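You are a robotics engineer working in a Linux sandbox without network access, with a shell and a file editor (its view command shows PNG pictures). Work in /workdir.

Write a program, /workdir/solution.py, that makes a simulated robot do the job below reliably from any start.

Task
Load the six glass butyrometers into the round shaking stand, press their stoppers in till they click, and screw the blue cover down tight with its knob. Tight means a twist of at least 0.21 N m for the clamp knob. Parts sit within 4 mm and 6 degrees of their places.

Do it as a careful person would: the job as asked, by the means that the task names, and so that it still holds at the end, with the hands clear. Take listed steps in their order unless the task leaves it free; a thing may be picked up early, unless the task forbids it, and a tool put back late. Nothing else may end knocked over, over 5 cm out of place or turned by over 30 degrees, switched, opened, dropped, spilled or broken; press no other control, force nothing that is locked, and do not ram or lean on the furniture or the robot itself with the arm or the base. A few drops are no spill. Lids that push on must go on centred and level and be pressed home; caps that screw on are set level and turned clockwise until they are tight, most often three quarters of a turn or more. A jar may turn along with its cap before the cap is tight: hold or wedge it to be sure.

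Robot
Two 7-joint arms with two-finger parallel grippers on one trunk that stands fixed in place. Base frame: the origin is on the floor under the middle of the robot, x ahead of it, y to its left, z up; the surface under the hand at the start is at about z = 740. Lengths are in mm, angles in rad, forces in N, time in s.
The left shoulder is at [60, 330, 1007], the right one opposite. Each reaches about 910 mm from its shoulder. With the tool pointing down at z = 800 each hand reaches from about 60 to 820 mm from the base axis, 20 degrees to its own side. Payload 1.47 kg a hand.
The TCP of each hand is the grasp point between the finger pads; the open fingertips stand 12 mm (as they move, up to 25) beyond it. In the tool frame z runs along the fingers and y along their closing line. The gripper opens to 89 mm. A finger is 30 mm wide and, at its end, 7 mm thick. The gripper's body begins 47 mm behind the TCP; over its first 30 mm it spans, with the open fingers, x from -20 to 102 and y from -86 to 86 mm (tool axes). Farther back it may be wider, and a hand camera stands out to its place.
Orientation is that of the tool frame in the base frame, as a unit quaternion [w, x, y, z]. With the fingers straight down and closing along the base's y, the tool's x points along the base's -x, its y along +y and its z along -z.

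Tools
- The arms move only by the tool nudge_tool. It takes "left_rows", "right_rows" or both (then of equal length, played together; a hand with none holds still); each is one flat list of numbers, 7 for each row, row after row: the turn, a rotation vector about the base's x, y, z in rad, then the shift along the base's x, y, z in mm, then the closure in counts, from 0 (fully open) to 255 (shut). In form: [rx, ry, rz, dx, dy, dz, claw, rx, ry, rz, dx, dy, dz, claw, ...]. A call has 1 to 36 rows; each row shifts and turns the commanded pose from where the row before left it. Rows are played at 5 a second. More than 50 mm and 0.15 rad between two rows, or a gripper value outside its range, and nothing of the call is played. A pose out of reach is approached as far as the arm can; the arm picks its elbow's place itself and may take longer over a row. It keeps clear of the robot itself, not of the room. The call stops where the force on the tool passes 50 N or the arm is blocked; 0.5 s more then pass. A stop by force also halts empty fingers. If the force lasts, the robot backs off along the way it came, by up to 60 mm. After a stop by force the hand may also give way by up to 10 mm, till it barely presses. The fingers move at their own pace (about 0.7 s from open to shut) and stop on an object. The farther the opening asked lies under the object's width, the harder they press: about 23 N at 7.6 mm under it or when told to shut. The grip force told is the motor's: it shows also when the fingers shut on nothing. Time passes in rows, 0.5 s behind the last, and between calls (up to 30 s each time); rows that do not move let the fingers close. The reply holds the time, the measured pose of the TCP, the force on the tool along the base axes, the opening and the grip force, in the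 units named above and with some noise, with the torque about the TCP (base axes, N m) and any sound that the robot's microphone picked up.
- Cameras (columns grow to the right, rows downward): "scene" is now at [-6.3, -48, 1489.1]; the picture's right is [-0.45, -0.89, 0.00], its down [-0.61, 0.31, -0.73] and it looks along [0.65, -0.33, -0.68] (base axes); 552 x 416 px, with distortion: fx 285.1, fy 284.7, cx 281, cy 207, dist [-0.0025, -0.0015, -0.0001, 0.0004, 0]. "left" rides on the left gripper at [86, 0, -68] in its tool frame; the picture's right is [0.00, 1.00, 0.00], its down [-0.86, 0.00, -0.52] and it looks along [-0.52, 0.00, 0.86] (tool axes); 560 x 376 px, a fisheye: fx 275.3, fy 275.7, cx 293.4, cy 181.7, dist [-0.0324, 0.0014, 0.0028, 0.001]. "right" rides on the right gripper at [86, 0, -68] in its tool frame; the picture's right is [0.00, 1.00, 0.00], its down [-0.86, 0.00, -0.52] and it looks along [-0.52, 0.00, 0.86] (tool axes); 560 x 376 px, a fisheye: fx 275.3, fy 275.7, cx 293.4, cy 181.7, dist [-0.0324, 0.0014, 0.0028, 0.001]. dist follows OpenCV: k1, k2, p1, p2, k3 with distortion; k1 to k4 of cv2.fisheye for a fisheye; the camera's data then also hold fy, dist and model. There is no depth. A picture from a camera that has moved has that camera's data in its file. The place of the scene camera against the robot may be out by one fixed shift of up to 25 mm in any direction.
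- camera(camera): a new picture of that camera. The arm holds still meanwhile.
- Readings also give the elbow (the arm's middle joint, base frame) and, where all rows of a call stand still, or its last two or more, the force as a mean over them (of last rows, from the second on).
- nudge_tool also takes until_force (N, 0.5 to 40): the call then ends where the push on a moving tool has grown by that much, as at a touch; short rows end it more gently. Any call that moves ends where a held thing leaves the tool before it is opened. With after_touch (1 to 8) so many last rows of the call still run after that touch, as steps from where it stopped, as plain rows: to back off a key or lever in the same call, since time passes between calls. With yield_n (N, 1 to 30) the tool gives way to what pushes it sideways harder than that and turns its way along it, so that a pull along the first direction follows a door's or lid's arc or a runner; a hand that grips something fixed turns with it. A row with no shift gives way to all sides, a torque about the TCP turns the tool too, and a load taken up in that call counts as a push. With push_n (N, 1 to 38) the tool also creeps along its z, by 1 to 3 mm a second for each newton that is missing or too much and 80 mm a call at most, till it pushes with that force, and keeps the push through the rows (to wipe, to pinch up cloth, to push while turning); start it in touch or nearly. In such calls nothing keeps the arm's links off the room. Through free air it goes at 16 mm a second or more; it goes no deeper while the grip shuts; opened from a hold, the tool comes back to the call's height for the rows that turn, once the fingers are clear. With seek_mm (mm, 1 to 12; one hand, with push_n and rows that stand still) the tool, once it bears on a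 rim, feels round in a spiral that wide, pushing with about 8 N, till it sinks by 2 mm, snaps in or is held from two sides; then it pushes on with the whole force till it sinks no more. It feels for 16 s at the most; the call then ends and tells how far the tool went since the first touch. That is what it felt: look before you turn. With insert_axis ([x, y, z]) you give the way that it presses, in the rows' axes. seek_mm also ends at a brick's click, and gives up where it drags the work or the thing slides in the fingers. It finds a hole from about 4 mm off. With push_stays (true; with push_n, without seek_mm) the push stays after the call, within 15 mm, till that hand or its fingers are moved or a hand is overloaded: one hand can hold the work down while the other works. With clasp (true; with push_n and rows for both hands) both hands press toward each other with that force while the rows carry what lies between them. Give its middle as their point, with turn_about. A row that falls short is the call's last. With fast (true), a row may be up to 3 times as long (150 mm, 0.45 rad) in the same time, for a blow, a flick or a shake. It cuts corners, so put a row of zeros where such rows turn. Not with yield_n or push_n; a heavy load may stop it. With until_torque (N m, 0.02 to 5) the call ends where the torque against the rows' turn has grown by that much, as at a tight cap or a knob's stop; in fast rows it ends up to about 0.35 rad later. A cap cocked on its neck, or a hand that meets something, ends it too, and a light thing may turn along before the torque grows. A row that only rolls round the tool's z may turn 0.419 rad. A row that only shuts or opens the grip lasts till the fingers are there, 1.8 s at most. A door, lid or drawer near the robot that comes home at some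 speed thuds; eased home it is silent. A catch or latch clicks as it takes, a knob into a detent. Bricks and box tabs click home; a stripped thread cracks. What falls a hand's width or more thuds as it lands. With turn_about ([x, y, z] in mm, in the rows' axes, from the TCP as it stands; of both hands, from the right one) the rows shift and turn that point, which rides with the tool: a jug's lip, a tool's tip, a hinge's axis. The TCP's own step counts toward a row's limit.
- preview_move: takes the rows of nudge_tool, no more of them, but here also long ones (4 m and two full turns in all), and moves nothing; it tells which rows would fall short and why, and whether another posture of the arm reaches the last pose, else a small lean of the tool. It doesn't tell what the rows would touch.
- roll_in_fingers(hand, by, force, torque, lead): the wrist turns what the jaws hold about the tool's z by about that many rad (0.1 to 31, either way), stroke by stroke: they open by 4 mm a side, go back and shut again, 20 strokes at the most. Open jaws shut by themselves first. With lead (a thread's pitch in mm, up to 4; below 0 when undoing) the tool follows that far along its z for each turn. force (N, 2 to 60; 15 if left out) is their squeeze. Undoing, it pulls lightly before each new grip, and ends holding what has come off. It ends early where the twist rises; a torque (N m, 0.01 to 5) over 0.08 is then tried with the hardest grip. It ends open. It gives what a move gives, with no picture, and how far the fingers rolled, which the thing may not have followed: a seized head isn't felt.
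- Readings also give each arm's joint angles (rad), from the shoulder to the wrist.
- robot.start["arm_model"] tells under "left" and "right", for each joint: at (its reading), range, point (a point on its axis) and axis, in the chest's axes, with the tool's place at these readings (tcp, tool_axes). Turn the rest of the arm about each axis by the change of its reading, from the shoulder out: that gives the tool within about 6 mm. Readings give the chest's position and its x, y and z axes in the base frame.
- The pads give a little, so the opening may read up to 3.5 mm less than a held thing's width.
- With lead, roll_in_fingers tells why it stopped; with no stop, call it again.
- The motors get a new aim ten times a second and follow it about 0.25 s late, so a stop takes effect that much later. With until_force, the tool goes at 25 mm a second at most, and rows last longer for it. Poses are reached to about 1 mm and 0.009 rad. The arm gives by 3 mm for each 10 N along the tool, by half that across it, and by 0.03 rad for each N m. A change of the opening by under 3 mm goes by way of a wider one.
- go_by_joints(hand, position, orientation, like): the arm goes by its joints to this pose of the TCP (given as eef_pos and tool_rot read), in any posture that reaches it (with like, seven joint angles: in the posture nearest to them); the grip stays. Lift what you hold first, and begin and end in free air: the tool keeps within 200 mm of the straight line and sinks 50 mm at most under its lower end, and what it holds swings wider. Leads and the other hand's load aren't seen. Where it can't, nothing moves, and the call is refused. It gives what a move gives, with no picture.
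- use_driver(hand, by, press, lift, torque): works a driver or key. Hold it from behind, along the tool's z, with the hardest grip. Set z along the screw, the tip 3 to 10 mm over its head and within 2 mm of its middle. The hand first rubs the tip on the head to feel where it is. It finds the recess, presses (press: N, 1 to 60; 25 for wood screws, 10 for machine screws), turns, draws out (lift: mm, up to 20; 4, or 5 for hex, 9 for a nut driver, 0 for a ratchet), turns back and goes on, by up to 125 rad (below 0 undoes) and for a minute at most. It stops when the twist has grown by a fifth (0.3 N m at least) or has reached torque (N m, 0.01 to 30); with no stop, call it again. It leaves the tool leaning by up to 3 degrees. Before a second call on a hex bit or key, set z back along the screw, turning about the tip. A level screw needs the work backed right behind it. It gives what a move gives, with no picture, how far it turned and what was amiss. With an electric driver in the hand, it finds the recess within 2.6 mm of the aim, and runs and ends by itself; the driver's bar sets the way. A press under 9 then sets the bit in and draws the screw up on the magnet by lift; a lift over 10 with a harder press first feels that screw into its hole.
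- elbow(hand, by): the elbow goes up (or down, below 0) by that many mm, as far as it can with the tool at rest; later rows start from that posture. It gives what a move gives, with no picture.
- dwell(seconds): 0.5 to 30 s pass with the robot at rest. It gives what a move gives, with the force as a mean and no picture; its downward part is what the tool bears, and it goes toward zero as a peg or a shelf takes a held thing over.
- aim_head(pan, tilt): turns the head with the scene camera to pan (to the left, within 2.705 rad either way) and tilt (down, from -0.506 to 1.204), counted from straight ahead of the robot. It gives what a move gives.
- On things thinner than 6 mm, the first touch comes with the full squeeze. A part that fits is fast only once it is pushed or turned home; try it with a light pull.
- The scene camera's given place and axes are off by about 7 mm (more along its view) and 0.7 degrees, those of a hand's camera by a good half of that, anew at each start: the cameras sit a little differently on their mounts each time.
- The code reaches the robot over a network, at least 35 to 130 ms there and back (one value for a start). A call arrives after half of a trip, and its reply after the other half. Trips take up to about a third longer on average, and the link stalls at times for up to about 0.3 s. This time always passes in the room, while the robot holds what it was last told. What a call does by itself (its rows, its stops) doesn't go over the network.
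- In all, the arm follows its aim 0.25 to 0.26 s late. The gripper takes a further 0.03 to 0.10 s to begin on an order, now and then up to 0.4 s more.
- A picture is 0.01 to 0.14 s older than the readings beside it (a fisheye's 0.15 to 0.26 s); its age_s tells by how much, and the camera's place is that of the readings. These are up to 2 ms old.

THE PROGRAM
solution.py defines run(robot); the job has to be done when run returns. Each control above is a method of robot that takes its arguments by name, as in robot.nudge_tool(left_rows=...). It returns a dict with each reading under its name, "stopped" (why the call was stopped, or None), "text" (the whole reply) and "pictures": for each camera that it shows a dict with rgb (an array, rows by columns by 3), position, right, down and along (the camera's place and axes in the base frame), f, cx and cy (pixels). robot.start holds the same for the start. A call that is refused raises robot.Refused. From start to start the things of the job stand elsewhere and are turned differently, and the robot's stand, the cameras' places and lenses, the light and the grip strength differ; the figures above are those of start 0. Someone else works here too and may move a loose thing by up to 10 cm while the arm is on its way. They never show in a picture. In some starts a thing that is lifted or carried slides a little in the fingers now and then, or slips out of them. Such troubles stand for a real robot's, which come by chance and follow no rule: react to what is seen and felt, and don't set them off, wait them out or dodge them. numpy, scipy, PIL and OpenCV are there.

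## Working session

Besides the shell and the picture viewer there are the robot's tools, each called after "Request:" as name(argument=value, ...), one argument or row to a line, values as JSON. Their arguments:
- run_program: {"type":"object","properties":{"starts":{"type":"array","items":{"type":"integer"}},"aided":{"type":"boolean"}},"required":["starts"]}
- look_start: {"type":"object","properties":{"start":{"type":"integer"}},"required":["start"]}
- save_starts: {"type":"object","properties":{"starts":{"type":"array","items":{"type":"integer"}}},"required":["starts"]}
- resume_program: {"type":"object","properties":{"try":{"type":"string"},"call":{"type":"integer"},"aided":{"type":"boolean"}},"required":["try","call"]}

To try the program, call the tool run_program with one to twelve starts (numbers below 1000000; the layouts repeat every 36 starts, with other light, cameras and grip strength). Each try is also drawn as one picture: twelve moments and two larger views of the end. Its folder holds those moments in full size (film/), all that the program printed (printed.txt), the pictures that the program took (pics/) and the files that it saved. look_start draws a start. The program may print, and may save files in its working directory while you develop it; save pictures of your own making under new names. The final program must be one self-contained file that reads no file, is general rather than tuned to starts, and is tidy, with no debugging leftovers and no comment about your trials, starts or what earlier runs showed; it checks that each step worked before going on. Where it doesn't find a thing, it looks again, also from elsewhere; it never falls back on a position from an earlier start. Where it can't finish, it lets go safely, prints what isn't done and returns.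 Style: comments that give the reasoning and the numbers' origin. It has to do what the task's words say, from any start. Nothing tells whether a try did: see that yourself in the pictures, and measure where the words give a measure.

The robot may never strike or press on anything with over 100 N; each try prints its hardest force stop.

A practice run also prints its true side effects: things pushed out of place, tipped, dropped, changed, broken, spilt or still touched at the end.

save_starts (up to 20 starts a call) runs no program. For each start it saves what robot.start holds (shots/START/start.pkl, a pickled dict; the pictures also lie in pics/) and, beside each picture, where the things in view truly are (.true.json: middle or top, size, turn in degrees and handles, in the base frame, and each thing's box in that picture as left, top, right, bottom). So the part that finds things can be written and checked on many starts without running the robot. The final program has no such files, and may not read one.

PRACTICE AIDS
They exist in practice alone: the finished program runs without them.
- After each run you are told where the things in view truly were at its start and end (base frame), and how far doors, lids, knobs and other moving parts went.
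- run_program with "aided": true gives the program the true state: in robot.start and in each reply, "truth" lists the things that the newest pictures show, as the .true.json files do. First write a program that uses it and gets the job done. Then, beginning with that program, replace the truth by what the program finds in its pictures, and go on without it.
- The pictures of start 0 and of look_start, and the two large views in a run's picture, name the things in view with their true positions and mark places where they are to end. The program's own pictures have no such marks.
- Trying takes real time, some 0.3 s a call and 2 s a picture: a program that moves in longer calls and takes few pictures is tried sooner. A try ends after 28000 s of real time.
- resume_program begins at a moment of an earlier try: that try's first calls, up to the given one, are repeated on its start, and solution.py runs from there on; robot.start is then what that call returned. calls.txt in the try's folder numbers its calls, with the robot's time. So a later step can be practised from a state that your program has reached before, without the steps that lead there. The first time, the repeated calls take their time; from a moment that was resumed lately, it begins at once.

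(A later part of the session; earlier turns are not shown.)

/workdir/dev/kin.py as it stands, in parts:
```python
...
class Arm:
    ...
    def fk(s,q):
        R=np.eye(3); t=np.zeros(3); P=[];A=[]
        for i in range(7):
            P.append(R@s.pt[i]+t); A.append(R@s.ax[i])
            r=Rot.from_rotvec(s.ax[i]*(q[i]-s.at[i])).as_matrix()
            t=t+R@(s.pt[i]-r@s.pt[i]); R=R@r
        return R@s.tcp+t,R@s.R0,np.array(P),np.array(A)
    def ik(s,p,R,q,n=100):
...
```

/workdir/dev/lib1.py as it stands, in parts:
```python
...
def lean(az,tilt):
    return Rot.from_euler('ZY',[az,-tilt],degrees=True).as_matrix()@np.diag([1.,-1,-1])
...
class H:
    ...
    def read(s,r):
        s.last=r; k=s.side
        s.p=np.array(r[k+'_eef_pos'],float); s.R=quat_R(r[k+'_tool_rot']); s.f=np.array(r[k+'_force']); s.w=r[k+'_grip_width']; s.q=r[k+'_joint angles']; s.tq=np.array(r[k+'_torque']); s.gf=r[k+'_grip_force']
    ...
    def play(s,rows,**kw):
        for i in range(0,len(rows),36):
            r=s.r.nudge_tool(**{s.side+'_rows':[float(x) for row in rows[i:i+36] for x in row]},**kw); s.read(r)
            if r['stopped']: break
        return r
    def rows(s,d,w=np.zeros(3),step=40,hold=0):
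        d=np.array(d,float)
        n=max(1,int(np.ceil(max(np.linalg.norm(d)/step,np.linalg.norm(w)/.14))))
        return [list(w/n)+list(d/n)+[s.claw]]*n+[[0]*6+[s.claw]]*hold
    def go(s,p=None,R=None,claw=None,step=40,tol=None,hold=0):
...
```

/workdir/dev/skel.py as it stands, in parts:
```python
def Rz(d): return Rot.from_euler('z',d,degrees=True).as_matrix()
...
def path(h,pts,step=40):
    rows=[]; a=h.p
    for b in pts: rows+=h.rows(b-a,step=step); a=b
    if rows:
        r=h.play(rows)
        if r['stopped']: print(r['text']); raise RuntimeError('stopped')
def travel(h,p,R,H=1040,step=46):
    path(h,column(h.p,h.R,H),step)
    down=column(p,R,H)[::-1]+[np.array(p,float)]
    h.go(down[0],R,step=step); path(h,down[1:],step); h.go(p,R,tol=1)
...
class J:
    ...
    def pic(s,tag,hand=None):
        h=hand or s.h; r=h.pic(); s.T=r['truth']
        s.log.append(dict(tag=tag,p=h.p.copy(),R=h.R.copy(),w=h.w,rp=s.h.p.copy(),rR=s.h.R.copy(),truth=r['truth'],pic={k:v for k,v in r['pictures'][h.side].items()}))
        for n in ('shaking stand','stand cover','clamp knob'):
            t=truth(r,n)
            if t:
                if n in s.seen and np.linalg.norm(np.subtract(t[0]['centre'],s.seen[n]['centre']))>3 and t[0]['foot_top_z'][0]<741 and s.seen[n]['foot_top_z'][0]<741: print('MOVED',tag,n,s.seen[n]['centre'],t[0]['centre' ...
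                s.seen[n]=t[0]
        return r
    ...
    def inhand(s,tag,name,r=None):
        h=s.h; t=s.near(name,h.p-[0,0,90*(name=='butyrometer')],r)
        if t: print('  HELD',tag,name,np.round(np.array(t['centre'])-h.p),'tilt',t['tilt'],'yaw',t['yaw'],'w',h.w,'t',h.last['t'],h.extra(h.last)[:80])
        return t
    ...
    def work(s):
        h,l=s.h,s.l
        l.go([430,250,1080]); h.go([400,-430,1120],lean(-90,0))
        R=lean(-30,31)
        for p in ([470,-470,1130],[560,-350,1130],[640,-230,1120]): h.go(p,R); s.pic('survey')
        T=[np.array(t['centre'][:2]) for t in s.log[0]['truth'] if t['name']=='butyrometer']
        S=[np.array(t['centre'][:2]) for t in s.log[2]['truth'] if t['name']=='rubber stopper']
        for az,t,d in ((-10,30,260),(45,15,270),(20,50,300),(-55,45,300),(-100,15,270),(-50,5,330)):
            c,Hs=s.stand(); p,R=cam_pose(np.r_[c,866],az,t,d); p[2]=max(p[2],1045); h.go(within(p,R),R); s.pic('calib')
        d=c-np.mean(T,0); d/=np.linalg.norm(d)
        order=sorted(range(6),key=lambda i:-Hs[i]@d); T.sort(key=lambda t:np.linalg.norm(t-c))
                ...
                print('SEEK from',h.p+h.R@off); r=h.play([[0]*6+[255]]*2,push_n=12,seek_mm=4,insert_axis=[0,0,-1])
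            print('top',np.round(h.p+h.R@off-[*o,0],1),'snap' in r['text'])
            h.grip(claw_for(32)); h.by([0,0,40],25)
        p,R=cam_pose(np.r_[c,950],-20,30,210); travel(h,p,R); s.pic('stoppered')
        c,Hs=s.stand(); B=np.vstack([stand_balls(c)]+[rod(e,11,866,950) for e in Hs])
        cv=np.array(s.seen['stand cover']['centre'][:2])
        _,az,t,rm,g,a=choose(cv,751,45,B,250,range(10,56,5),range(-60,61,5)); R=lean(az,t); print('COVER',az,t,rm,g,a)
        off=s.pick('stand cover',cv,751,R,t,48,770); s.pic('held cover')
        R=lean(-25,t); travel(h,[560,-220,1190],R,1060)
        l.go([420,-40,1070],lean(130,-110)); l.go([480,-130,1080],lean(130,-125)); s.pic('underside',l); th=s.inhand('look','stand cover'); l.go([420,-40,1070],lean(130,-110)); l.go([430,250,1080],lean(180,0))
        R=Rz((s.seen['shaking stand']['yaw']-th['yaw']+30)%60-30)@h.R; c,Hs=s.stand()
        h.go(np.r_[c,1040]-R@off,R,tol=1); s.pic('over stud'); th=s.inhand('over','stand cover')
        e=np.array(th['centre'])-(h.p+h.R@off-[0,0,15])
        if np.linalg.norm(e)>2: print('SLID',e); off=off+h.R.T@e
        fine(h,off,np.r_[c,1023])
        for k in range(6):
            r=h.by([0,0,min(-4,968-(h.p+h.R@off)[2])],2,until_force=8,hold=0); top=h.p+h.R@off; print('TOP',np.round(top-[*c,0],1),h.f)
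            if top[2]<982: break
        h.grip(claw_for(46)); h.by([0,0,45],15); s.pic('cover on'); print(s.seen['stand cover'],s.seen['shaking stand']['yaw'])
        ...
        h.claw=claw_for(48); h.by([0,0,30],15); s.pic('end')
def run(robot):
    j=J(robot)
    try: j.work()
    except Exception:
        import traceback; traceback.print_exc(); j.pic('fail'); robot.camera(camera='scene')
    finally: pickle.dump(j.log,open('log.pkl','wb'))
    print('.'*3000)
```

```bash
cd /workdir; cat dev/kin.py; python - <<'EOF'
import pickle,numpy as np
np.set_printoptions(suppress=True,linewidth=200,precision=2)
for s in range(36):
    d=pickle.load(open(f'shots/{s}/start.pkl','rb'))
    print(s,np.array(d['left_eef_pos']).round(),np.array(d['left_joint angles']),np.array(d['right_eef_pos']).round(),np.array(d['right_joint angles']))
print([j['range'] for j in d['arm_model']['left']['joints']])
EOF
```

```text
import numpy as np, pickle
from scipy.spatial.transform import Rotation as Rot
class Arm:
    def __init__(s,m,chest=np.array([0,0,1007.])):
        s.at=np.array(m['at']); s.rng=np.array(m['range']); s.pt=np.array(m['point'])+chest
        s.ax=np.array(m['axis']); s.ax/=np.linalg.norm(s.ax,axis=1)[:,None]
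        s.tcp=np.array(m['tcp'])+chest; s.R0=Rot.from_matrix(np.array(m['tool_axes']).T).as_matrix()
    def fk(s,q):
        R=np.eye(3); t=np.zeros(3); P=[];A=[]
        for i in range(7):
            P.append(R@s.pt[i]+t); A.append(R@s.ax[i])
            r=Rot.from_rotvec(s.ax[i]*(q[i]-s.at[i])).as_matrix()
            t=t+R@(s.pt[i]-r@s.pt[i]); R=R@r
        return R@s.tcp+t,R@s.R0,np.array(P),np.array(A)
    def ik(s,p,R,q,n=100):
        q=np.array(q,float)
        for _ in range(n):
            x,Q,P,A=s.fk(q)
            e=np.r_[p-x,200*Rot.from_matrix(R@Q.T).as_rotvec()]
            if np.linalg.norm(e)<0.05: break
            J=np.r_[np.cross(A,x-P).T,200*A.T]
            d=J.T@np.linalg.solve(J@J.T+25*np.eye(6),e)
            d*=min(1,0.3/np.abs(d).max())
            q=np.clip(q+d,s.rng[:,0],s.rng[:,1])
        return q,np.linalg.norm(e)
def pose(az,tilt,roll=0):
    # tool z leans by tilt toward azimuth az; roll 0: tool x points back toward the robot (camera on near side)
    R0=np.diag([-1.,1,-1])
    return Rot.from_euler('z',az).as_matrix()@Rot.from_euler('y',-tilt).as_matrix()@R0@Rot.from_euler('z',roll).as_matrix()
if __name__=='__main__':
    st=pickle.load(open('shots/0/start.pkl','rb'))
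    a=Arm(st['arm_model']['right'])
    print(np.round(a.fk(np.zeros(7))[2],1),np.round(a.fk(np.zeros(7))[0],1)); print(np.round(a.fk(np.zeros(7))[3],2),np.round(a.fk(np.zeros(7))[1],2))
    for z in (755,800,930,1000,1080,1130):
      out=[]
      for tilt in range(0,91,10):
        q=a.at.copy(); best=0
        R=pose(0,np.radians(tilt))
        for r in range(500,950,5):
            q,e=a.ik(np.array([60+r,-330,z]),R,q,200)
            if e<0.5: best=r; qb=q
            elif best: break
        out.append(best)
      print(z,out,np.round(qb,2))
0 [ 448.  429. 1072.] [-1.24 -0.42  0.81  2.01  0.3   1.44  2.62] [ 322. -492. 1138.] [-1.03 -0.58  0.31  2.04  0.17  1.66  2.39]
1 [ 345.  402. 1138.] [ 1.48 -1.21 -0.65  1.98 -0.74  2.15 -2.39] [ 420. -484. 1037.] [-1.29 -0.42  0.74  2.13  0.29  1.34  2.48]
2 [ 344.  403. 1138.] [ 1.44 -1.19 -0.65  1.98 -0.73  2.13 -2.41] [ 391. -477. 1078.] [-1.07 -0.46  0.51  2.1   0.22  1.46  2.51]
3 [ 345.  403. 1138.] [ 1.25 -1.06 -0.67  2.   -0.64  2.   -2.56] [ 393. -506. 1056.] [-1.08 -0.4   0.49  2.13  0.19  1.38  2.48]
4 [ 448.  429. 1051.] [-0.7  -0.29  0.39  2.07  0.11  1.34  2.79] [ 400. -501. 1062.] [-1.24 -0.43  0.62  2.1   0.25  1.41  2.44]
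5 [ 448.  429. 1047.] [-0.9  -0.32  0.56  2.08  0.17  1.34  2.74] [ 411. -492. 1071.] [-1.21 -0.41  0.63  2.05  0.24  1.43  2.49]
6 [ 448.  429. 1060.] [-1.2  -0.41  0.78  2.04  0.28  1.4   2.63] [ 403. -451. 1124.] [-1.01 -0.43  0.5   1.95  0.2   1.58  2.6 ]
7 [ 463.   -7. 1051.] [ 0.53  0.16  0.19  1.61 -0.03  1.38 -2.42] [ 368. -525. 1083.] [-1.04 -0.42  0.38  2.08  0.15  1.45  2.43]
8 [ 448.  429. 1070.] [-1.24 -0.41  0.8   2.01  0.3   1.44  2.62] [ 355. -533. 1111.] [-0.95 -0.41  0.27  2.01  0.1   1.52  2.43]
9 [ 462.  -19. 1101.] [ 0.52  0.21  0.24  1.4  -0.05  1.53 -2.4 ] [ 393. -427. 1060.] [-0.98 -0.54  0.53  2.2   0.27  1.43  2.59]
10 [ 448.  429. 1036.] [-1.01 -0.35  0.66  2.11  0.22  1.31  2.7 ] [ 337. -494. 1138.] [-1.04 -0.53  0.34  2.01  0.17  1.64  2.41]
11 [ 462.  -28. 1044.] [ 0.51  0.21  0.25  1.57 -0.05  1.37 -2.38] [ 389. -509. 1072.] [-1.08 -0.41  0.47  2.09  0.18  1.42  2.47]
12 [ 448.  429. 1067.] [-1.41 -0.51  0.91  2.01  0.4   1.46  2.53] [ 364. -527. 1092.] [-1.05 -0.42  0.38  2.06  0.15  1.48  2.42]
13 [ 462.  -12. 1102.] [ 0.46  0.2   0.28  1.42 -0.05  1.53 -2.4 ] [ 368. -530. 1053.] [-0.98 -0.4   0.33  2.17  0.13  1.36  2.44]
14 [ 448.  429. 1112.] [-1.35 -0.44  0.85  1.87  0.33  1.57  2.59] [ 376. -542. 1138.] [-1.05 -0.33  0.36  1.86  0.12  1.59  2.44]
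15 [ 448.  429. 1069.] [-1.41 -0.5   0.91  2.    0.39  1.47  2.53] [ 399. -467. 1039.] [-1.04 -0.46  0.53  2.21  0.23  1.34  2.54]
16 [ 390.  -32. 1091.] [ 0.76  0.04  0.07  1.63 -0.    1.46 -2.31] [ 341. -512. 1037.] [-0.96 -0.52  0.3   2.3   0.15  1.34  2.42]
17 [ 462.  -24. 1095.] [ 0.65  0.21  0.08  1.41 -0.02  1.52 -2.41] [ 351. -536. 1110.] [-0.94 -0.41  0.25  2.02  0.1   1.52  2.42]
18 [ 392.   -7. 1120.] [ 0.72  0.    0.08  1.6   0.    1.54 -2.35] [ 358. -374. 1135.] [-0.95 -0.68  0.49  2.05  0.31  1.7   2.62]
19 [ 392.   -7. 1121.] [ 0.71 -0.    0.08  1.6   0.    1.54 -2.35] [ 403. -515. 1038.] [-1.17 -0.37  0.58  2.14  0.2   1.32  2.46]
20 [ 448.  429. 1092.] [-1.41 -0.48  0.89  1.94  0.37  1.53  2.55] [ 415. -488. 1058.] [-1.25 -0.41  0.68  2.09  0.26  1.39  2.48]
21 [ 345.  402. 1138.] [ 1.29 -1.09 -0.67  2.   -0.66  2.02 -2.53] [ 353. -531. 1138.] [-0.95 -0.4   0.26  1.93  0.1   1.6   2.44]
22 [ 345.  403. 1138.] [ 1.3  -1.09 -0.67  2.   -0.66  2.03 -2.52] [ 408. -512. 1115.] [-1.11 -0.33  0.51  1.9   0.16  1.53  2.51]
23 [ 462.  -21. 1064.] [ 0.53  0.2   0.22  1.53 -0.04  1.42 -2.4 ] [ 391. -532. 1127.] [-1.   -0.31  0.36  1.87  0.11  1.56  2.49]
24 [ 448.  429. 1138.] [ 1.4  -0.81 -0.98  1.74 -0.68  1.85 -2.76] [ 361. -459. 1125.] [-1.06 -0.56  0.45  2.04  0.23  1.62  2.48]
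25 [ 462.  -21. 1066.] [ 0.58  0.2   0.16  1.52 -0.03  1.43 -2.4 ] [ 433. -473. 1040.] [-1.27 -0.39  0.76  2.1   0.28  1.34  2.53]
26 [ 448.  429. 1085.] [-0.7  -0.29  0.39  1.98  0.11  1.44  2.79] [ 386. -512. 1079.] [-1.09 -0.41  0.46  2.07  0.18  1.44  2.46]
27 [ 345.  403. 1138.] [ 1.52 -1.24 -0.64  1.97 -0.76  2.19 -2.35] [ 388. -511. 1073.] [-1.09 -0.41  0.47  2.09  0.18  1.42  2.46]
28 [ 457.  -74. 1045.] [ 0.68  0.31  0.14  1.42 -0.04  1.41 -2.32] [ 401. -500. 1095.] [-1.16 -0.4   0.55  2.    0.2   1.49  2.48]
29 [ 448.  429. 1066.] [-1.26 -0.43  0.82  2.02  0.31  1.43  2.61] [ 364. -527. 1103.] [-1.05 -0.42  0.37  2.03  0.15  1.51  2.42]
30 [ 345.  403. 1138.] [ 1.55 -1.26 -0.63  1.97 -0.77  2.2  -2.33] [ 365. -404. 1090.] [-0.97 -0.66  0.5   2.18  0.3   1.56  2.57]
31 [ 448.  429. 1138.] [-1.4  -0.43  0.87  1.78  0.33  1.64  2.59] [ 347. -517. 1071.] [-1.01 -0.49  0.33  2.18  0.16  1.43  2.4 ]
32 [ 345.  402. 1138.] [ 1.36 -1.13 -0.67  1.99 -0.69  2.07 -2.48] [ 410. -503. 1050.] [-1.14 -0.37  0.58  2.1   0.2   1.35  2.5 ]
33 [ 392.   -4. 1129.] [ 0.71 -0.    0.07  1.58  0.    1.57 -2.35] [ 400. -469. 1070.] [-1.04 -0.45  0.52  2.11  0.22  1.43  2.54]
34 [ 448.  429. 1079.] [-0.97 -0.33  0.6   1.99  0.19  1.43  2.72] [ 328. -421. 1130.] [-1.02 -0.72  0.41  2.12  0.27  1.7   2.48]
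35 [ 463.   -3. 1052.] [ 0.5   0.15  0.21  1.62 -0.03  1.38 -2.43] [ 376. -472. 1033.] [-1.08 -0.53  0.52  2.27  0.26  1.35  2.46]Traceback (most recent call last):
  File "<stdin>", line 6, in <module>
KeyError: 'joints'
```

```bash
cd /workdir; cat > dev/lik.py <<'EOF'
import sys; sys.path.insert(0,'dev')
from kin import *
exec(open('dev/lib1.py').read())
st=pickle.load(open('shots/0/start.pkl','rb')); a=Arm(st['arm_model']['left']); print(a.rng.T)
rng=np.random.default_rng(0)
for R,park,view in ((lean(125,-120),[380,130,1070],[510,-130,1070]),):
  out=[]
  for k in range(150):
    q,e=a.ik(np.array(park,float),R,rng.uniform(np.maximum(a.rng[:,0],-3),np.minimum(a.rng[:,1],3)),200)
    if e>.5: continue
    Q=[q]
    for t in np.linspace(0,1,8)[1:]:
        q,e=a.ik(np.array(park)*(1-t)+np.array(view)*t,R,q); Q.append(q)
    if e>.5: continue
    Q=np.array(Q); m=np.minimum(Q-a.rng[:,0],a.rng[:,1]-Q).min()
    out.append((m,Q[0].round(2),Q[-1].round(2),a.fk(Q[0])[2][[3,5]].round().tolist(),a.fk(Q[-1])[2][[3,5]].round().tolist()))
  for o in sorted(out,key=lambda o:-o[0])[:16]: print(round(o[0],2),*o[1:])
EOF
python dev/lik.py
```

```text
[[-3.05433 -2.02458 -3.05433 -0.05236 -3.05433 -1.65806 -3.05433]
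 [ 3.05433  2.05949  3.05433  3.15905  3.05433  3.10669  3.05433]]
0.27 [-1.    1.15  1.04  2.89 -1.2  -1.38  2.36] [-0.16  1.5   1.27  1.98 -0.83 -1.17  2.24] [[250.0, 539.0, 1101.0], [229.0, 252.0, 900.0]] [[358.0, 326.0, 1013.0], [352.0, -8.0, 906.0]]
0.25 [-1.15  1.4   1.07  2.91 -1.25 -1.12  2.25] [-0.21  1.71  1.42  2.02 -0.88 -1.02  2.05] [[221.0, 579.0, 1031.0], [222.0, 252.0, 905.0]] [[353.0, 341.0, 958.0], [342.0, -8.0, 916.0]]
0.23 [-1.79  1.82  1.53  2.91  1.9   0.32 -0.48] [-0.55  1.65  1.55  2.09  2.27  0.74 -0.94] [[48.0, 618.0, 931.0], [267.0, 353.0, 1005.0]] [[336.0, 438.0, 982.0], [425.0, 99.0, 985.0]]
0.23 [-1.8   1.67  1.56  2.93  1.88  0.46 -0.39] [-0.55  1.56  1.52  2.1   2.29  0.81 -0.88] [[45.0, 626.0, 978.0], [261.0, 350.0, 1007.0]] [[337.0, 439.0, 1008.0], [421.0, 99.0, 989.0]]
0.21 [ 1.33 -1.49 -1.55  2.95  1.88  0.62 -0.31] [ 2.6  -1.42 -1.68  2.12  2.32  0.9  -0.79] [[42.0, 626.0, 1032.0], [256.0, 348.0, 1009.0]] [[336.0, 436.0, 1045.0], [416.0, 98.0, 993.0]]
0.2 [-1.82  1.35  1.62  2.96  1.89  0.75 -0.26] [-0.53  1.3   1.42  2.13  2.35  0.98 -0.71] [[41.0, 619.0, 1074.0], [252.0, 346.0, 1010.0]] [[332.0, 429.0, 1077.0], [412.0, 97.0, 996.0]]
0.18 [ 1.29 -1.08 -1.45  2.98  1.93  1.   -0.16] [ 2.66 -1.05 -1.84  2.16  2.44  1.14 -0.55] [[39.0, 590.0, 1151.0], [246.0, 343.0, 1012.0]] [[315.0, 406.0, 1140.0], [402.0, 94.0, 1003.0]]
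0.17 [ 1.28 -1.02 -1.43  2.99  1.94  1.05 -0.14] [ 2.68 -1.   -1.87  2.17  2.46  1.18 -0.51] [[38.0, 580.0, 1166.0], [245.0, 342.0, 1012.0]] [[310.0, 399.0, 1153.0], [399.0, 94.0, 1004.0]]
0.16 [-1.91  0.86  1.78  3.    1.98  1.2  -0.08] [-0.4   0.84  1.18  2.19  2.53  1.27 -0.41] [[37.0, 550.0, 1206.0], [241.0, 340.0, 1012.0]] [[292.0, 375.0, 1188.0], [392.0, 91.0, 1007.0]]
0.16 [ 1.23 -0.85 -1.36  3.    1.99  1.21 -0.08] [ 2.75 -0.83 -1.97  2.19  2.53  1.28 -0.4 ] [[37.0, 548.0, 1209.0], [241.0, 339.0, 1012.0]] [[291.0, 373.0, 1190.0], [392.0, 91.0, 1007.0]]
0.16 [ 1.22 -0.83 -1.34  3.    1.99  1.23 -0.07] [ 2.76 -0.81 -1.98  2.19  2.54  1.29 -0.38] [[37.0, 542.0, 1214.0], [240.0, 339.0, 1012.0]] [[288.0, 369.0, 1195.0], [390.0, 90.0, 1008.0]]
0.16 [ 1.22 -0.82 -1.34  3.    1.99  1.24 -0.07] [ 2.76 -0.8  -1.99  2.19  2.55  1.3  -0.38] [[37.0, 542.0, 1215.0], [240.0, 339.0, 1012.0]] [[287.0, 368.0, 1196.0], [390.0, 90.0, 1008.0]]
0.09 [ 0.22 -0.3  -0.19  3.07  2.31  1.82  0.26] [0.61 0.36 0.11 2.24 2.91 1.55 0.1 ] [[27.0, 348.0, 1302.0], [220.0, 324.0, 1010.0]] [[181.0, 239.0, 1264.0], [360.0, 72.0, 1012.0]]
0.08 [-0.01 -0.3   0.06  3.08  2.36  1.87  0.31] [0.36 0.38 0.36 2.23 2.85 1.53 0.03] [[25.0, 326.0, 1303.0], [218.0, 322.0, 1009.0]] [[197.0, 258.0, 1261.0], [364.0, 75.0, 1012.0]]
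0.07 [ 2.23  1.25 -1.32  3.09 -2.46  1.95  1.39] [ 2.    1.28 -1.37  2.2  -2.61  1.36  1.05] [[-72.0, 75.0, 1086.0], [192.0, 268.0, 958.0]] [[-13.0, 51.0, 1080.0], [323.0, 23.0, 979.0]]
0.07 [ 0.55 -0.33 -0.56  3.06  2.24  1.74  0.2 ] [ 0.96  0.36 -0.25  2.24  2.99  1.57  0.19] [[30.0, 381.0, 1299.0], [224.0, 327.0, 1011.0]] [[157.0, 213.0, 1263.0], [354.0, 67.0, 1011.0]]
```

```bash
cd /workdir; sed -i 's/for R,park,view in .*/for R,park,view in ((lean(90,-120),[540,90,1070],[540,70,1070]),):/;s/\[:16\]/[:60:3]/' dev/lik.py; python dev/lik.py; python - <<'EOF'
exec(open('dev/lib1.py').read()); print(lean(90,-120).round(2))
EOF
```

```text
[[-3.05433 -2.02458 -3.05433 -0.05236 -3.05433 -1.65806 -3.05433]
 [ 3.05433  2.05949  3.05433  3.15905  3.05433  3.10669  3.05433]]
1.09 [-0.7   0.64  0.8   2.07  1.6   1.65  0.6 ] [-0.67  0.65  0.81  2.06  1.63  1.61  0.58] [[241.0, 434.0, 1219.0], [497.0, 335.0, 1001.0]] [[246.0, 429.0, 1218.0], [498.0, 315.0, 1002.0]]
1.09 [-0.66  0.62  0.74  2.07  1.63  1.68  0.6 ] [-0.62  0.63  0.76  2.06  1.65  1.65  0.58] [[241.0, 425.0, 1223.0], [497.0, 335.0, 1001.0]] [[245.0, 419.0, 1222.0], [498.0, 315.0, 1002.0]]
1.08 [-0.16  0.49  0.17  2.08  1.82  1.94  0.63] [-0.13  0.49  0.19  2.08  1.85  1.91  0.62] [[242.0, 351.0, 1242.0], [495.0, 334.0, 1000.0]] [[243.0, 345.0, 1242.0], [496.0, 315.0, 1000.0]]
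0.84 [ 0.58  0.57 -0.65  2.11  2.13  2.26  0.76] [ 0.6   0.57 -0.63  2.11  2.15  2.23  0.76] [[240.0, 251.0, 1230.0], [488.0, 331.0, 994.0]] [[237.0, 246.0, 1231.0], [488.0, 311.0, 994.0]]
0.81 [ 2.21 -0.87 -2.04  2.07  1.43  1.4   0.61] [ 2.25 -0.88 -2.03  2.07  1.45  1.36  0.59] [[239.0, 494.0, 1179.0], [496.0, 335.0, 1001.0]] [[247.0, 487.0, 1177.0], [498.0, 315.0, 1001.0]]
0.77 [ 2.24 -0.82 -2.09  2.07  1.47  1.45  0.6 ] [ 2.28 -0.83 -2.08  2.06  1.49  1.42  0.58] [[240.0, 482.0, 1189.0], [497.0, 335.0, 1001.0]] [[247.0, 476.0, 1187.0], [498.0, 315.0, 1002.0]]
0.74 [-1.1   1.31  1.41  2.1   1.09  0.99  0.73] [-1.05  1.32  1.42  2.09  1.11  0.95  0.7 ] [[235.0, 561.0, 1075.0], [490.0, 332.0, 996.0]] [[246.0, 553.0, 1073.0], [491.0, 313.0, 997.0]]
0.72 [ 0.78  0.68 -0.88  2.13  2.3   2.39  0.86] [ 0.81  0.67 -0.86  2.13  2.32  2.35  0.85] [[239.0, 211.0, 1213.0], [483.0, 329.0, 990.0]] [[233.0, 206.0, 1214.0], [483.0, 309.0, 990.0]]
0.63 [ 2.03 -1.38 -1.7   2.11  1.02  0.93  0.76] [ 2.08 -1.39 -1.69  2.1   1.04  0.89  0.73] [[234.0, 566.0, 1056.0], [488.0, 331.0, 994.0]] [[246.0, 558.0, 1053.0], [489.0, 312.0, 996.0]]
0.5 [ 2.01 -1.51 -1.64  2.12  0.88  0.83  0.84] [ 2.06 -1.53 -1.63  2.12  0.9   0.79  0.8 ] [[232.0, 572.0, 1020.0], [484.0, 329.0, 991.0]] [[244.0, 564.0, 1016.0], [485.0, 310.0, 992.0]]
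0.47 [-0.63  1.41  1.12  1.56 -2.05 -1.18 -2.45] [-0.59  1.42  1.13  1.56 -2.03 -1.16 -2.48] [[325.0, 463.0, 1031.0], [588.0, 274.0, 896.0]] [[330.0, 453.0, 1028.0], [587.0, 254.0, 895.0]]
0.42 [ 2.46 -1.59 -1.82  1.53 -2.31 -1.04 -2.3 ] [ 2.5  -1.61 -1.81  1.52 -2.3  -1.01 -2.32] [[319.0, 476.0, 987.0], [597.0, 278.0, 903.0]] [[324.0, 465.0, 984.0], [595.0, 258.0, 902.0]]
0.34 [-2.14 -0.92  2.02  2.17  2.7   2.55  1.12] [-2.1  -0.91  2.03  2.16  2.71  2.51  1.11] [[233.0, 147.0, 1166.0], [472.0, 320.0, 975.0]] [[225.0, 141.0, 1168.0], [472.0, 301.0, 976.0]]
0.3 [ 2.62 -1.24 -2.24  1.59 -1.82 -1.36 -2.54] [ 2.65 -1.25 -2.23  1.58 -1.81 -1.33 -2.56] [[330.0, 438.0, 1071.0], [583.0, 272.0, 892.0]] [[334.0, 428.0, 1068.0], [582.0, 252.0, 891.0]]
0.07 [-0.68  1.95  1.78  1.46 -2.99 -0.88 -1.82] [-0.64  1.95  1.78  1.45 -2.99 -0.86 -1.84] [[307.0, 464.0, 909.0], [614.0, 294.0, 930.0]] [[312.0, 453.0, 908.0], [613.0, 273.0, 929.0]]
0.0 [-0.67  1.98  1.82  1.46 -3.05 -0.88 -1.77] [-0.63  1.98  1.83  1.45 -3.05 -0.85 -1.79] [[306.0, 461.0, 903.0], [614.0, 296.0, 933.0]] [[311.0, 450.0, 902.0], [614.0, 275.0, 932.0]]
0.0 [ 1.13  1.19 -1.24  2.19 -3.05  2.6   1.5 ] [ 1.18  1.19 -1.24  2.18 -3.05  2.56  1.48] [[223.0, 99.0, 1100.0], [464.0, 307.0, 951.0]] [[213.0, 92.0, 1100.0], [464.0, 287.0, 953.0]]
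0.0 [ 1.13  1.19 -1.24  2.19 -3.05  2.6   1.5 ] [ 1.18  1.19 -1.24  2.18 -3.05  2.56  1.48] [[223.0, 99.0, 1100.0], [464.0, 307.0, 951.0]] [[213.0, 92.0, 1100.0], [464.0, 287.0, 953.0]]
0.0 [-0.64  2.06  1.95  1.46  3.04 -0.88 -1.63] [-0.6   2.06  1.96  1.45  3.05 -0.85 -1.66] [[304.0, 452.0, 887.0], [616.0, 301.0, 943.0]] [[308.0, 441.0, 887.0], [616.0, 280.0, 941.0]]
0.0 [-1.85 -2.02  1.61  2.09 -1.95  2.1   2.19] [-1.81 -2.02  1.61  2.09 -1.98  2.06  2.16] [[184.0, 93.0, 877.0], [478.0, 282.0, 908.0]] [[174.0, 88.0, 877.0], [477.0, 263.0, 910.0]]
[[-0.    1.   -0.  ]
 [-0.5  -0.   -0.87]
 [-0.87  0.    0.5 ]]
```

```bash
cd /workdir; df -h . | tail -1; python - <<'EOF'
s=open('dev/skel.py').read()
s=s.replace("l.go([430,250,1080]); h.go(","""q=Rot.from_matrix(lean(90,-120)).as_quat(); r=s.r.go_by_joints(hand='left',position=[540,70,1070],orientation=[float(x) for x in np.roll(q,1)],like=[-.13,.49,.19,2.08,1.85,1.91,.62]); l.read(r); h.read(r); print('LEFT',l.p,l.q,r['t'],r['stopped'])
        h.go(""")
a=s.index("        R=lean(-25,t); travel(h,[560"); b=s.index("        R=Rz((s.seen")
s=s[:a]+"""        R=lean(0,t); travel(h,np.array([540,-70,1190])-R@off,R,1060); s.pic('held cover high'); s.pic('underside',l); th=s.inhand('look','stand cover'); print('q',h.q,h.last['right_elbow'])
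        Rl=h.R.copy(); dy=(s.seen['shaking stand']['yaw']-th['yaw']+15+30)%60-30-15
"""+s[b:].replace("R=Rz((s.seen['shaking stand']['yaw']-th['yaw']+30)%60-30)@h.R","R=Rz(dy)@Rl")
s=s.replace("pic={k:v for k,v in r['pictures'][h.side].items()}","pic={k:(cv2.imencode('.png',v)[1] if k=='rgb' else v) for k,v in r['pictures'][h.side].items()}")
s="import cv2\n"+s
s=s.replace("finally: pickle","finally: print('END',j.h.last['t']); pickle")
s=s.replace("def run(robot):\n    j=J(robot)","def run(robot):\n    import sys; sys.stdout=sys.stderr=open('out.txt','w',buffering=1)\n    j=J(robot)")
open('dev/skel.py','w').write(s)
EOF
cat > dev/mk.sh <<'EOF'
cat dev/lib1.py dev/plan.py dev/skel.py | sed "s/        print('go',/        0 and print('go',/;s/^    print(tag,k,'err'/    0 and print(tag,k,'err'/;s/^        print(tag,'t',r\['t'\]/        'heard' in r['text'] and 'snap' not in r['text'] and print(tag,'t',r['t']/" | sed "s/print('.'\*3000)/pass/" > solution.py; python -c "import solution"; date
EOF
sh dev/mk.sh
```

```text
/dev/vda        252G  1.7G   80G   3% /
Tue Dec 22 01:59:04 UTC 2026
```

Request:
run_program(
  starts=[4,7,8,14,15,20,25,28],
  aided=true,
)

```text
start 4: the program ran to its end; ended at 1 s after 4 calls; force stops 0; side effects: none; picture: runs/014_start4/film.png
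truly, at the start (base frame, mm): shaking stand middle [663.0, -368.0, 865.0], turned -120.0 degrees; butyrometer middle [502.0, -446.0, 841.0], turned -135.0 degrees; butyrometer middle [442.0, -506.0, 841.0], turned -135.0 degrees; butyrometer middle [555.0, -499.0, 841.0], turned -135.0 degrees; butyrometer middle [495.0, -559.0, 841.0], turned -135.0 degrees; butyrometer middle [608.0, -552.0, 841.0], turned -135.0 degrees; butyrometer middle [548.0, -612.0, 841.0], turned -135.0 degrees; stand cover middle [883.0, -273.0, 755.0], turned -129.0 degrees; rubber stopper middle [646.0, -172.0, 759.0], turned -135.0 degrees; rubber stopper middle [688.0, -130.0, 759.0], turned -135.0 degrees; rubber stopper middle [682.0, -209.0, 759.0], turned -135.0 degrees; rubber stopper middle [725.0, -166.0, 759.0], turned -135.0 degrees; rubber stopper middle [719.0, -246.0, 759.0], turned -135.0 degrees; rubber stopper middle [762.0, -203.0, 759.0], turned -135.0 degrees; clamp knob middle [758.0, -71.0, 751.0], turned -165.0 degrees
truly, at the end (base frame, mm): shaking stand middle [663.0, -368.0, 865.0], turned -120.0 degrees; butyrometer middle [502.0, -446.0, 841.0], turned -135.0 degrees; butyrometer middle [442.0, -506.0, 841.0], turned -135.0 degrees; butyrometer middle [555.0, -499.0, 841.0], turned -135.0 degrees; butyrometer middle [495.0, -559.0, 841.0], turned -135.0 degrees; butyrometer middle [608.0, -552.0, 841.0], turned -135.0 degrees; butyrometer middle [548.0, -612.0, 841.0], turned -135.0 degrees; stand cover middle [883.0, -273.0, 755.0], turned -129.0 degrees; rubber stopper middle [646.0, -172.0, 759.0], turned -135.0 degrees; rubber stopper middle [688.0, -130.0, 759.0], turned -135.0 degrees; rubber stopper middle [682.0, -209.0, 759.0], turned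 -135.0 degrees; rubber stopper middle [725.0, -166.0, 759.0], turned -135.0 degrees; rubber stopper middle [719.0, -246.0, 759.0], turned -135.0 degrees; rubber stopper middle [762.0, -203.0, 759.0], turned -135.0 degrees; clamp knob middle [758.0, -71.0, 751.0], turned -165.0 degrees

start 7: the program ran to its end; ended at 2 s after 4 calls; force stops 0; side effects: none; picture: runs/014_start7/film.png
truly, at the start (base frame, mm): shaking stand middle [661.0, -418.0, 865.0], turned -109.0 degrees; butyrometer middle [502.0, -446.0, 841.0], turned -135.0 degrees; butyrometer middle [442.0, -506.0, 841.0], turned -135.0 degrees; butyrometer middle [555.0, -499.0, 841.0], turned -135.0 degrees; butyrometer middle [495.0, -559.0, 841.0], turned -135.0 degrees; butyrometer middle [608.0, -552.0, 841.0], turned -135.0 degrees; butyrometer middle [548.0, -612.0, 841.0], turned -135.0 degrees; stand cover middle [900.0, -317.0, 755.0], turned -133.0 degrees; rubber stopper middle [646.0, -172.0, 759.0], turned -135.0 degrees; rubber stopper middle [688.0, -130.0, 759.0], turned -135.0 degrees; rubber stopper middle [682.0, -209.0, 759.0], turned -135.0 degrees; rubber stopper middle [725.0, -166.0, 759.0], turned -135.0 degrees; rubber stopper middle [719.0, -246.0, 759.0], turned -135.0 degrees; rubber stopper middle [762.0, -203.0, 759.0], turned -135.0 degrees; clamp knob middle [756.0, -100.0, 751.0], turned -169.0 degrees
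truly, at the end (base frame, mm): shaking stand middle [661.0, -418.0, 865.0], turned -109.0 degrees; butyrometer middle [502.0, -446.0, 841.0], turned -135.0 degrees; butyrometer middle [442.0, -506.0, 841.0], turned -135.0 degrees; butyrometer middle [555.0, -499.0, 841.0], turned -135.0 degrees; butyrometer middle [495.0, -559.0, 841.0], turned -135.0 degrees; butyrometer middle [608.0, -552.0, 841.0], turned -135.0 degrees; butyrometer middle [548.0, -612.0, 841.0], turned -135.0 degrees; stand cover middle [900.0, -317.0, 755.0], turned -133.0 degrees; rubber stopper middle [646.0, -172.0, 759.0], turned -135.0 degrees; rubber stopper middle [688.0, -130.0, 759.0], turned -135.0 degrees; rubber stopper middle [682.0, -209.0, 759.0], turned -135.0 degrees; rubber stopper middle [725.0, -166.0, 759.0], turned -135.0 degrees; rubber stopper middle [719.0, -246.0, 759.0], turned -135.0 degrees; rubber stopper middle [762.0, -203.0, 759.0], turned -135.0 degrees; clamp knob middle [756.0, -100.0, 751.0], turned -169.0 degrees

start 8: the program ran to its end; ended at 1 s after 4 calls; force stops 0; side effects: none; picture: runs/014_start8/film.png
truly, at the start (base frame, mm): shaking stand middle [681.0, -445.0, 865.0], turned -133.0 degrees; butyrometer middle [502.0, -446.0, 841.0], turned -135.0 degrees; butyrometer middle [442.0, -506.0, 841.0], turned -135.0 degrees; butyrometer middle [555.0, -499.0, 841.0], turned -135.0 degrees; butyrometer middle [495.0, -559.0, 841.0], turned -135.0 degrees; butyrometer middle [608.0, -552.0, 841.0], turned -135.0 degrees; butyrometer middle [548.0, -612.0, 841.0], turned -135.0 degrees; stand cover middle [866.0, -253.0, 755.0], turned -138.0 degrees; rubber stopper middle [646.0, -172.0, 759.0], turned -135.0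 degrees; rubber stopper middle [688.0, -130.0, 759.0], turned -135.0 degrees; rubber stopper middle [682.0, -209.0, 759.0], turned -135.0 degrees; rubber stopper middle [725.0, -166.0, 759.0], turned -135.0 degrees; rubber stopper middle [719.0, -246.0, 759.0], turned -135.0 degrees; rubber stopper middle [762.0, -203.0, 759.0], turned -135.0 degrees; clamp knob middle [731.0, -71.0, 751.0], turned -139.0 degrees
truly, at the end (base frame, mm): shaking stand middle [681.0, -445.0, 865.0], turned -133.0 degrees; butyrometer middle [502.0, -446.0, 841.0], turned -135.0 degrees; butyrometer middle [442.0, -506.0, 841.0], turned -135.0 degrees; butyrometer middle [555.0, -499.0, 841.0], turned -135.0 degrees; butyrometer middle [495.0, -559.0, 841.0], turned -135.0 degrees; butyrometer middle [608.0, -552.0, 841.0], turned -135.0 degrees; butyrometer middle [548.0, -612.0, 841.0], turned -135.0 degrees; stand cover middle [866.0, -253.0, 755.0], turned -138.0 degrees; rubber stopper middle [646.0, -172.0, 759.0], turned -135.0 degrees; rubber stopper middle [688.0, -130.0, 759.0], turned -135.0 degrees; rubber stopper middle [682.0, -209.0, 759.0], turned -135.0 degrees; rubber stopper middle [725.0, -166.0, 759.0], turned -135.0 degrees; rubber stopper middle [719.0, -246.0, 759.0], turned -135.0 degrees; rubber stopper middle [762.0, -203.0, 759.0], turned -135.0 degrees; clamp knob middle [731.0, -71.0, 751.0], turned -139.0 degrees

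start 14: the program ran to its end; ended at 1 s after 4 calls; force stops 0; side effects: none; picture: runs/014_start14/film.png
truly, at the start (base frame, mm): shaking stand middle [711.0, -432.0, 865.0], turned -143.0 degrees; butyrometer middle [502.0, -445.0, 841.0], turned -135.0 degrees; butyrometer middle [442.0, -506.0, 841.0], turned -135.0 degrees; butyrometer middle [555.0, -499.0, 841.0], turned -135.0 degrees; butyrometer middle [495.0, -559.0, 841.0], turned -135.0 degrees; butyrometer middle [608.0, -552.0, 841.0], turned -135.0 degrees; butyrometer middle [548.0, -612.0, 841.0], turned -135.0 degrees; stand cover middle [861.0, -284.0, 755.0], turned -149.0 degrees; rubber stopper middle [646.0, -172.0, 759.0], turned -135.0 degrees; rubber stopper middle [688.0, -129.0, 759.0], turned -135.0 degrees; rubber stopper middle [682.0, -209.0, 759.0], turned -135.0 degrees; rubber stopper middle [725.0, -166.0, 759.0], turned -135.0 degrees; rubber stopper middle [719.0, -245.0, 759.0], turned -135.0 degrees; rubber stopper middle [762.0, -203.0, 759.0], turned -135.0 degrees; clamp knob middle [801.0, -99.0, 751.0], turned -136.0 degrees
truly, at the end (base frame, mm): shaking stand middle [711.0, -432.0, 865.0], turned -143.0 degrees; butyrometer middle [502.0, -445.0, 841.0], turned -135.0 degrees; butyrometer middle [442.0, -506.0, 841.0], turned -135.0 degrees; butyrometer middle [555.0, -499.0, 841.0], turned -135.0 degrees; butyrometer middle [495.0, -559.0, 841.0], turned -135.0 degrees; butyrometer middle [608.0, -552.0, 841.0], turned -135.0 degrees; butyrometer middle [548.0, -612.0, 841.0], turned -135.0 degrees; stand cover middle [861.0, -284.0, 755.0], turned -149.0 degrees; rubber stopper middle [646.0, -172.0, 759.0], turned -135.0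 degrees; rubber stopper middle [688.0, -129.0, 759.0], turned -135.0 degrees; rubber stopper middle [682.0, -209.0, 759.0], turned -135.0 degrees; rubber stopper middle [725.0, -166.0, 759.0], turned -135.0 degrees; rubber stopper middle [719.0, -245.0, 759.0], turned -135.0 degrees; rubber stopper middle [762.0, -203.0, 759.0], turned -135.0 degrees; clamp knob middle [801.0, -99.0, 751.0], turned -136.0 degrees

start 15: the program ran to its end; ended at 1 s after 4 calls; force stops 0; side effects: none; picture: runs/014_start15/film.png
truly, at the start (base frame, mm): shaking stand middle [655.0, -370.0, 865.0], turned -121.0 degrees; butyrometer middle [502.0, -446.0, 841.0], turned -135.0 degrees; butyrometer middle [442.0, -506.0, 841.0], turned -135.0 degrees; butyrometer middle [555.0, -499.0, 841.0], turned -135.0 degrees; butyrometer middle [495.0, -559.0, 841.0], turned -135.0 degrees; butyrometer middle [608.0, -552.0, 841.0], turned -135.0 degrees; butyrometer middle [548.0, -612.0, 841.0], turned -135.0 degrees; stand cover middle [862.0, -269.0, 755.0], turned -144.0 degrees; rubber stopper middle [646.0, -172.0, 759.0], turned -135.0 degrees; rubber stopper middle [688.0, -130.0, 759.0], turned -135.0 degrees; rubber stopper middle [682.0, -209.0, 759.0], turned -135.0 degrees; rubber stopper middle [725.0, -166.0, 759.0], turned -135.0 degrees; rubber stopper middle [719.0, -246.0, 759.0], turned -135.0 degrees; rubber stopper middle [762.0, -203.0, 759.0], turned -135.0 degrees; clamp knob middle [911.0, -149.0, 751.0], turned -157.0 degrees
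truly, at the end (base frame, mm): shaking stand middle [655.0, -370.0, 865.0], turned -121.0 degrees; butyrometer middle [502.0, -446.0, 841.0], turned -135.0 degrees; butyrometer middle [442.0, -506.0, 841.0], turned -135.0 degrees; butyrometer middle [555.0, -499.0, 841.0], turned -135.0 degrees; butyrometer middle [495.0, -559.0, 841.0], turned -135.0 degrees; butyrometer middle [608.0, -552.0, 841.0], turned -135.0 degrees; butyrometer middle [548.0, -612.0, 841.0], turned -135.0 degrees; stand cover middle [862.0, -269.0, 755.0], turned -144.0 degrees; rubber stopper middle [646.0, -172.0, 759.0], turned -135.0 degrees; rubber stopper middle [688.0, -130.0, 759.0], turned -135.0 degrees; rubber stopper middle [682.0, -209.0, 759.0], turned -135.0 degrees; rubber stopper middle [725.0, -166.0, 759.0], turned -135.0 degrees; rubber stopper middle [719.0, -246.0, 759.0], turned -135.0 degrees; rubber stopper middle [762.0, -203.0, 759.0], turned -135.0 degrees; clamp knob middle [911.0, -149.0, 751.0], turned -157.0 degrees

start 20: the program ran to its end; ended at 2 s after 4 calls; force stops 0; side effects: none; picture: runs/014_start20/film.png
truly, at the start (base frame, mm): shaking stand middle [718.0, -400.0, 865.0], turned -136.0 degrees; butyrometer middle [502.0, -446.0, 841.0], turned -135.0 degrees; butyrometer middle [442.0, -506.0, 841.0], turned -135.0 degrees; butyrometer middle [555.0, -499.0, 841.0], turned -135.0 degrees; butyrometer middle [495.0, -559.0, 841.0], turned -135.0 degrees; butyrometer middle [608.0, -552.0, 841.0], turned -135.0 degrees; butyrometer middle [548.0, -612.0, 841.0], turned -135.0 degrees; stand cover middle [864.0, -245.0, 755.0], turned -135.0 degrees; rubber stopper middle [646.0, -172.0, 759.0], turned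 -135.0 degrees; rubber stopper middle [688.0, -130.0, 759.0], turned -135.0 degrees; rubber stopper middle [682.0, -209.0, 759.0], turned -135.0 degrees; rubber stopper middle [725.0, -166.0, 759.0], turned -135.0 degrees; rubber stopper middle [719.0, -246.0, 759.0], turned -135.0 degrees; rubber stopper middle [762.0, -203.0, 759.0], turned -135.0 degrees; clamp knob middle [780.0, -102.0, 751.0], turned -112.0 degrees
truly, at the end (base frame, mm): shaking stand middle [718.0, -400.0, 865.0], turned -136.0 degrees; butyrometer middle [502.0, -446.0, 841.0], turned -135.0 degrees; butyrometer middle [442.0, -506.0, 841.0], turned -135.0 degrees; butyrometer middle [555.0, -499.0, 841.0], turned -135.0 degrees; butyrometer middle [495.0, -559.0, 841.0], turned -135.0 degrees; butyrometer middle [608.0, -552.0, 841.0], turned -135.0 degrees; butyrometer middle [548.0, -612.0, 841.0], turned -135.0 degrees; stand cover middle [864.0, -245.0, 755.0], turned -135.0 degrees; rubber stopper middle [646.0, -172.0, 759.0], turned -135.0 degrees; rubber stopper middle [688.0, -130.0, 759.0], turned -135.0 degrees; rubber stopper middle [682.0, -209.0, 759.0], turned -135.0 degrees; rubber stopper middle [725.0, -166.0, 759.0], turned -135.0 degrees; rubber stopper middle [719.0, -246.0, 759.0], turned -135.0 degrees; rubber stopper middle [762.0, -203.0, 759.0], turned -135.0 degrees; clamp knob middle [780.0, -102.0, 751.0], turned -112.0 degrees

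start 25: the program ran to its end; ended at 1 s after 4 calls; force stops 0; side effects: none; picture: runs/014_start25/film.png
truly, at the start (base frame, mm): shaking stand middle [713.0, -417.0, 865.0], turned -127.0 degrees; butyrometer middle [502.0, -446.0, 841.0], turned -135.0 degrees; butyrometer middle [442.0, -506.0, 841.0], turned -135.0 degrees; butyrometer middle [555.0, -499.0, 841.0], turned -135.0 degrees; butyrometer middle [495.0, -559.0, 841.0], turned -135.0 degrees; butyrometer middle [608.0, -552.0, 841.0], turned -135.0 degrees; butyrometer middle [548.0, -612.0, 841.0], turned -135.0 degrees; stand cover middle [842.0, -275.0, 755.0], turned -135.0 degrees; rubber stopper middle [646.0, -172.0, 759.0], turned -135.0 degrees; rubber stopper middle [688.0, -130.0, 759.0], turned -135.0 degrees; rubber stopper middle [682.0, -209.0, 759.0], turned -135.0 degrees; rubber stopper middle [725.0, -166.0, 759.0], turned -135.0 degrees; rubber stopper middle [762.0, -203.0, 759.0], turned -135.0 degrees; clamp knob middle [849.0, -100.0, 751.0], turned -162.0 degrees
truly, at the end (base frame, mm): shaking stand middle [713.0, -417.0, 865.0], turned -127.0 degrees; butyrometer middle [502.0, -446.0, 841.0], turned -135.0 degrees; butyrometer middle [442.0, -506.0, 841.0], turned -135.0 degrees; butyrometer middle [555.0, -499.0, 841.0], turned -135.0 degrees; butyrometer middle [495.0, -559.0, 841.0], turned -135.0 degrees; butyrometer middle [608.0, -552.0, 841.0], turned -135.0 degrees; butyrometer middle [548.0, -612.0, 841.0], turned -135.0 degrees; stand cover middle [842.0, -275.0, 755.0], turned -135.0 degrees; rubber stopper middle [646.0, -172.0, 759.0], turned -135.0 degrees; rubber stopper middle [688.0, -130.0, 759.0], turned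 -135.0 degrees; rubber stopper middle [682.0, -209.0, 759.0], turned -135.0 degrees; rubber stopper middle [725.0, -166.0, 759.0], turned -135.0 degrees; rubber stopper middle [762.0, -203.0, 759.0], turned -135.0 degrees; clamp knob middle [849.0, -100.0, 751.0], turned -162.0 degrees

start 28: the program ran to its end; ended at 1 s after 4 calls; force stops 0; side effects: none; picture: runs/014_start28/film.png
truly, at the start (base frame, mm): shaking stand middle [643.0, -385.0, 865.0], turned -101.0 degrees; butyrometer middle [502.0, -446.0, 841.0], turned -135.0 degrees; butyrometer middle [442.0, -506.0, 841.0], turned -135.0 degrees; butyrometer middle [555.0, -499.0, 841.0], turned -135.0 degrees; butyrometer middle [495.0, -559.0, 841.0], turned -135.0 degrees; butyrometer middle [608.0, -552.0, 841.0], turned -135.0 degrees; butyrometer middle [548.0, -612.0, 841.0], turned -135.0 degrees; stand cover middle [856.0, -273.0, 755.0], turned -124.0 degrees; rubber stopper middle [646.0, -172.0, 759.0], turned -135.0 degrees; rubber stopper middle [688.0, -130.0, 759.0], turned -135.0 degrees; rubber stopper middle [682.0, -209.0, 759.0], turned -135.0 degrees; rubber stopper middle [725.0, -166.0, 759.0], turned -135.0 degrees; rubber stopper middle [719.0, -246.0, 759.0], turned -135.0 degrees; rubber stopper middle [762.0, -203.0, 759.0], turned -135.0 degrees; clamp knob middle [819.0, -98.0, 751.0], turned -150.0 degrees
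truly, at the end (base frame, mm): shaking stand middle [643.0, -385.0, 865.0], turned -101.0 degrees; butyrometer middle [502.0, -446.0, 841.0], turned -135.0 degrees; butyrometer middle [442.0, -506.0, 841.0], turned -135.0 degrees; butyrometer middle [555.0, -499.0, 841.0], turned -135.0 degrees; butyrometer middle [495.0, -559.0, 841.0], turned -135.0 degrees; butyrometer middle [608.0, -552.0, 841.0], turned -135.0 degrees; butyrometer middle [548.0, -612.0, 841.0], turned -135.0 degrees; stand cover middle [856.0, -273.0, 755.0], turned -124.0 degrees; rubber stopper middle [646.0, -172.0, 759.0], turned -135.0 degrees; rubber stopper middle [688.0, -130.0, 759.0], turned -135.0 degrees; rubber stopper middle [682.0, -209.0, 759.0], turned -135.0 degrees; rubber stopper middle [725.0, -166.0, 759.0], turned -135.0 degrees; rubber stopper middle [719.0, -246.0, 759.0], turned -135.0 degrees; rubber stopper middle [762.0, -203.0, 759.0], turned -135.0 degrees; clamp knob middle [819.0, -98.0, 751.0], turned -150.0 degrees
```

```bash
cd /workdir; tail -4 runs/014_start4/out.txt | cut -c1-600; tail -2 runs/014_start7/out.txt | cut -c1-400; python - <<'EOF'
import pickle,numpy as np
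exec(open('dev/lib1.py').read())
d=pickle.load(open('shots/0/start.pkl','rb')); print(d['left_tool_rot'],type(d['left_eef_pos'])); print(np.roll(Rot.from_matrix(lean(90,-120)).as_quat(),1))
EOF
```

```text
Refused: it found no way there; nothing moved
END 1.2
Refused: it found no way there; nothing moved
END 1.2
[0.0, 0.0, 1.0, 0.0] <class 'list'>
[-0.61237244 -0.35355339 -0.35355339  0.61237244]
```

```bash
cd /workdir; cat > dev/lik2.py <<'EOF'
import sys; sys.path.insert(0,'dev')
from kin import *
exec(open('dev/lib1.py').read())
res=[]
for s in range(36):
    st=pickle.load(open(f'shots/{s}/start.pkl','rb')); a=Arm(st['arm_model']['left']); q=np.array(st['left_joint angles']); q[6]=-1.0
    m=9; emax=0
    for p1,R1 in (([520,260,1100],lean(60,0)),([540,70,1070],lean(90,-120))):
        p0,R0=a.fk(q)[:2]; w=Rot.from_matrix(R1@R0.T).as_rotvec()
        for t in np.linspace(0,1,25):
            q,e=a.ik(p0+(p1-p0)*t,Rot.from_rotvec(w*t).as_matrix()@R0,q); emax=max(emax,e); m=min(m,np.minimum(q-a.rng[:,0],a.rng[:,1]-q).min())
    res.append((round(m,2),round(emax,1),q.round(1).tolist()))
for r in sorted(res)[:3]+sorted(res)[-2:]: print(r)
EOF
python dev/lik2.py; python - <<'EOF'
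s=open('dev/skel.py').read()
a=s.index("q=Rot.from_matrix(lean(90,-120))"); b=s.index("        h.go([400,-430,1120]")
s=s[:a]+"""l.play(l.rows([0,0,0],l.R[:,2]*(-1-l.q[6]))); l.go([520,260,1100],lean(60,0)); r=l.go([540,70,1070],lean(90,-120)); h.read(r); print('LEFT',l.p,l.q,r['t'],r['stopped'])
"""+s[b:]
open('dev/skel.py','w').write(s)
EOF
sh dev/mk.sh
```

```text
(np.float64(0.53), np.float64(0.0), [-2.5, -0.6, 2.5, 2.1, 2.2, 2.2, 0.8])
(np.float64(0.58), np.float64(0.0), [-2.5, -0.6, 2.4, 2.1, 2.2, 2.3, 0.8])
(np.float64(0.58), np.float64(0.0), [-2.5, -0.6, 2.4, 2.1, 2.2, 2.3, 0.8])
(np.float64(1.09), np.float64(0.0), [-0.8, 0.7, 1.0, 2.1, 1.6, 1.5, 0.6])
(np.float64(1.1), np.float64(0.0), [-0.8, 0.7, 0.9, 2.1, 1.6, 1.5, 0.6])
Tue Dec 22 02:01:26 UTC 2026
```

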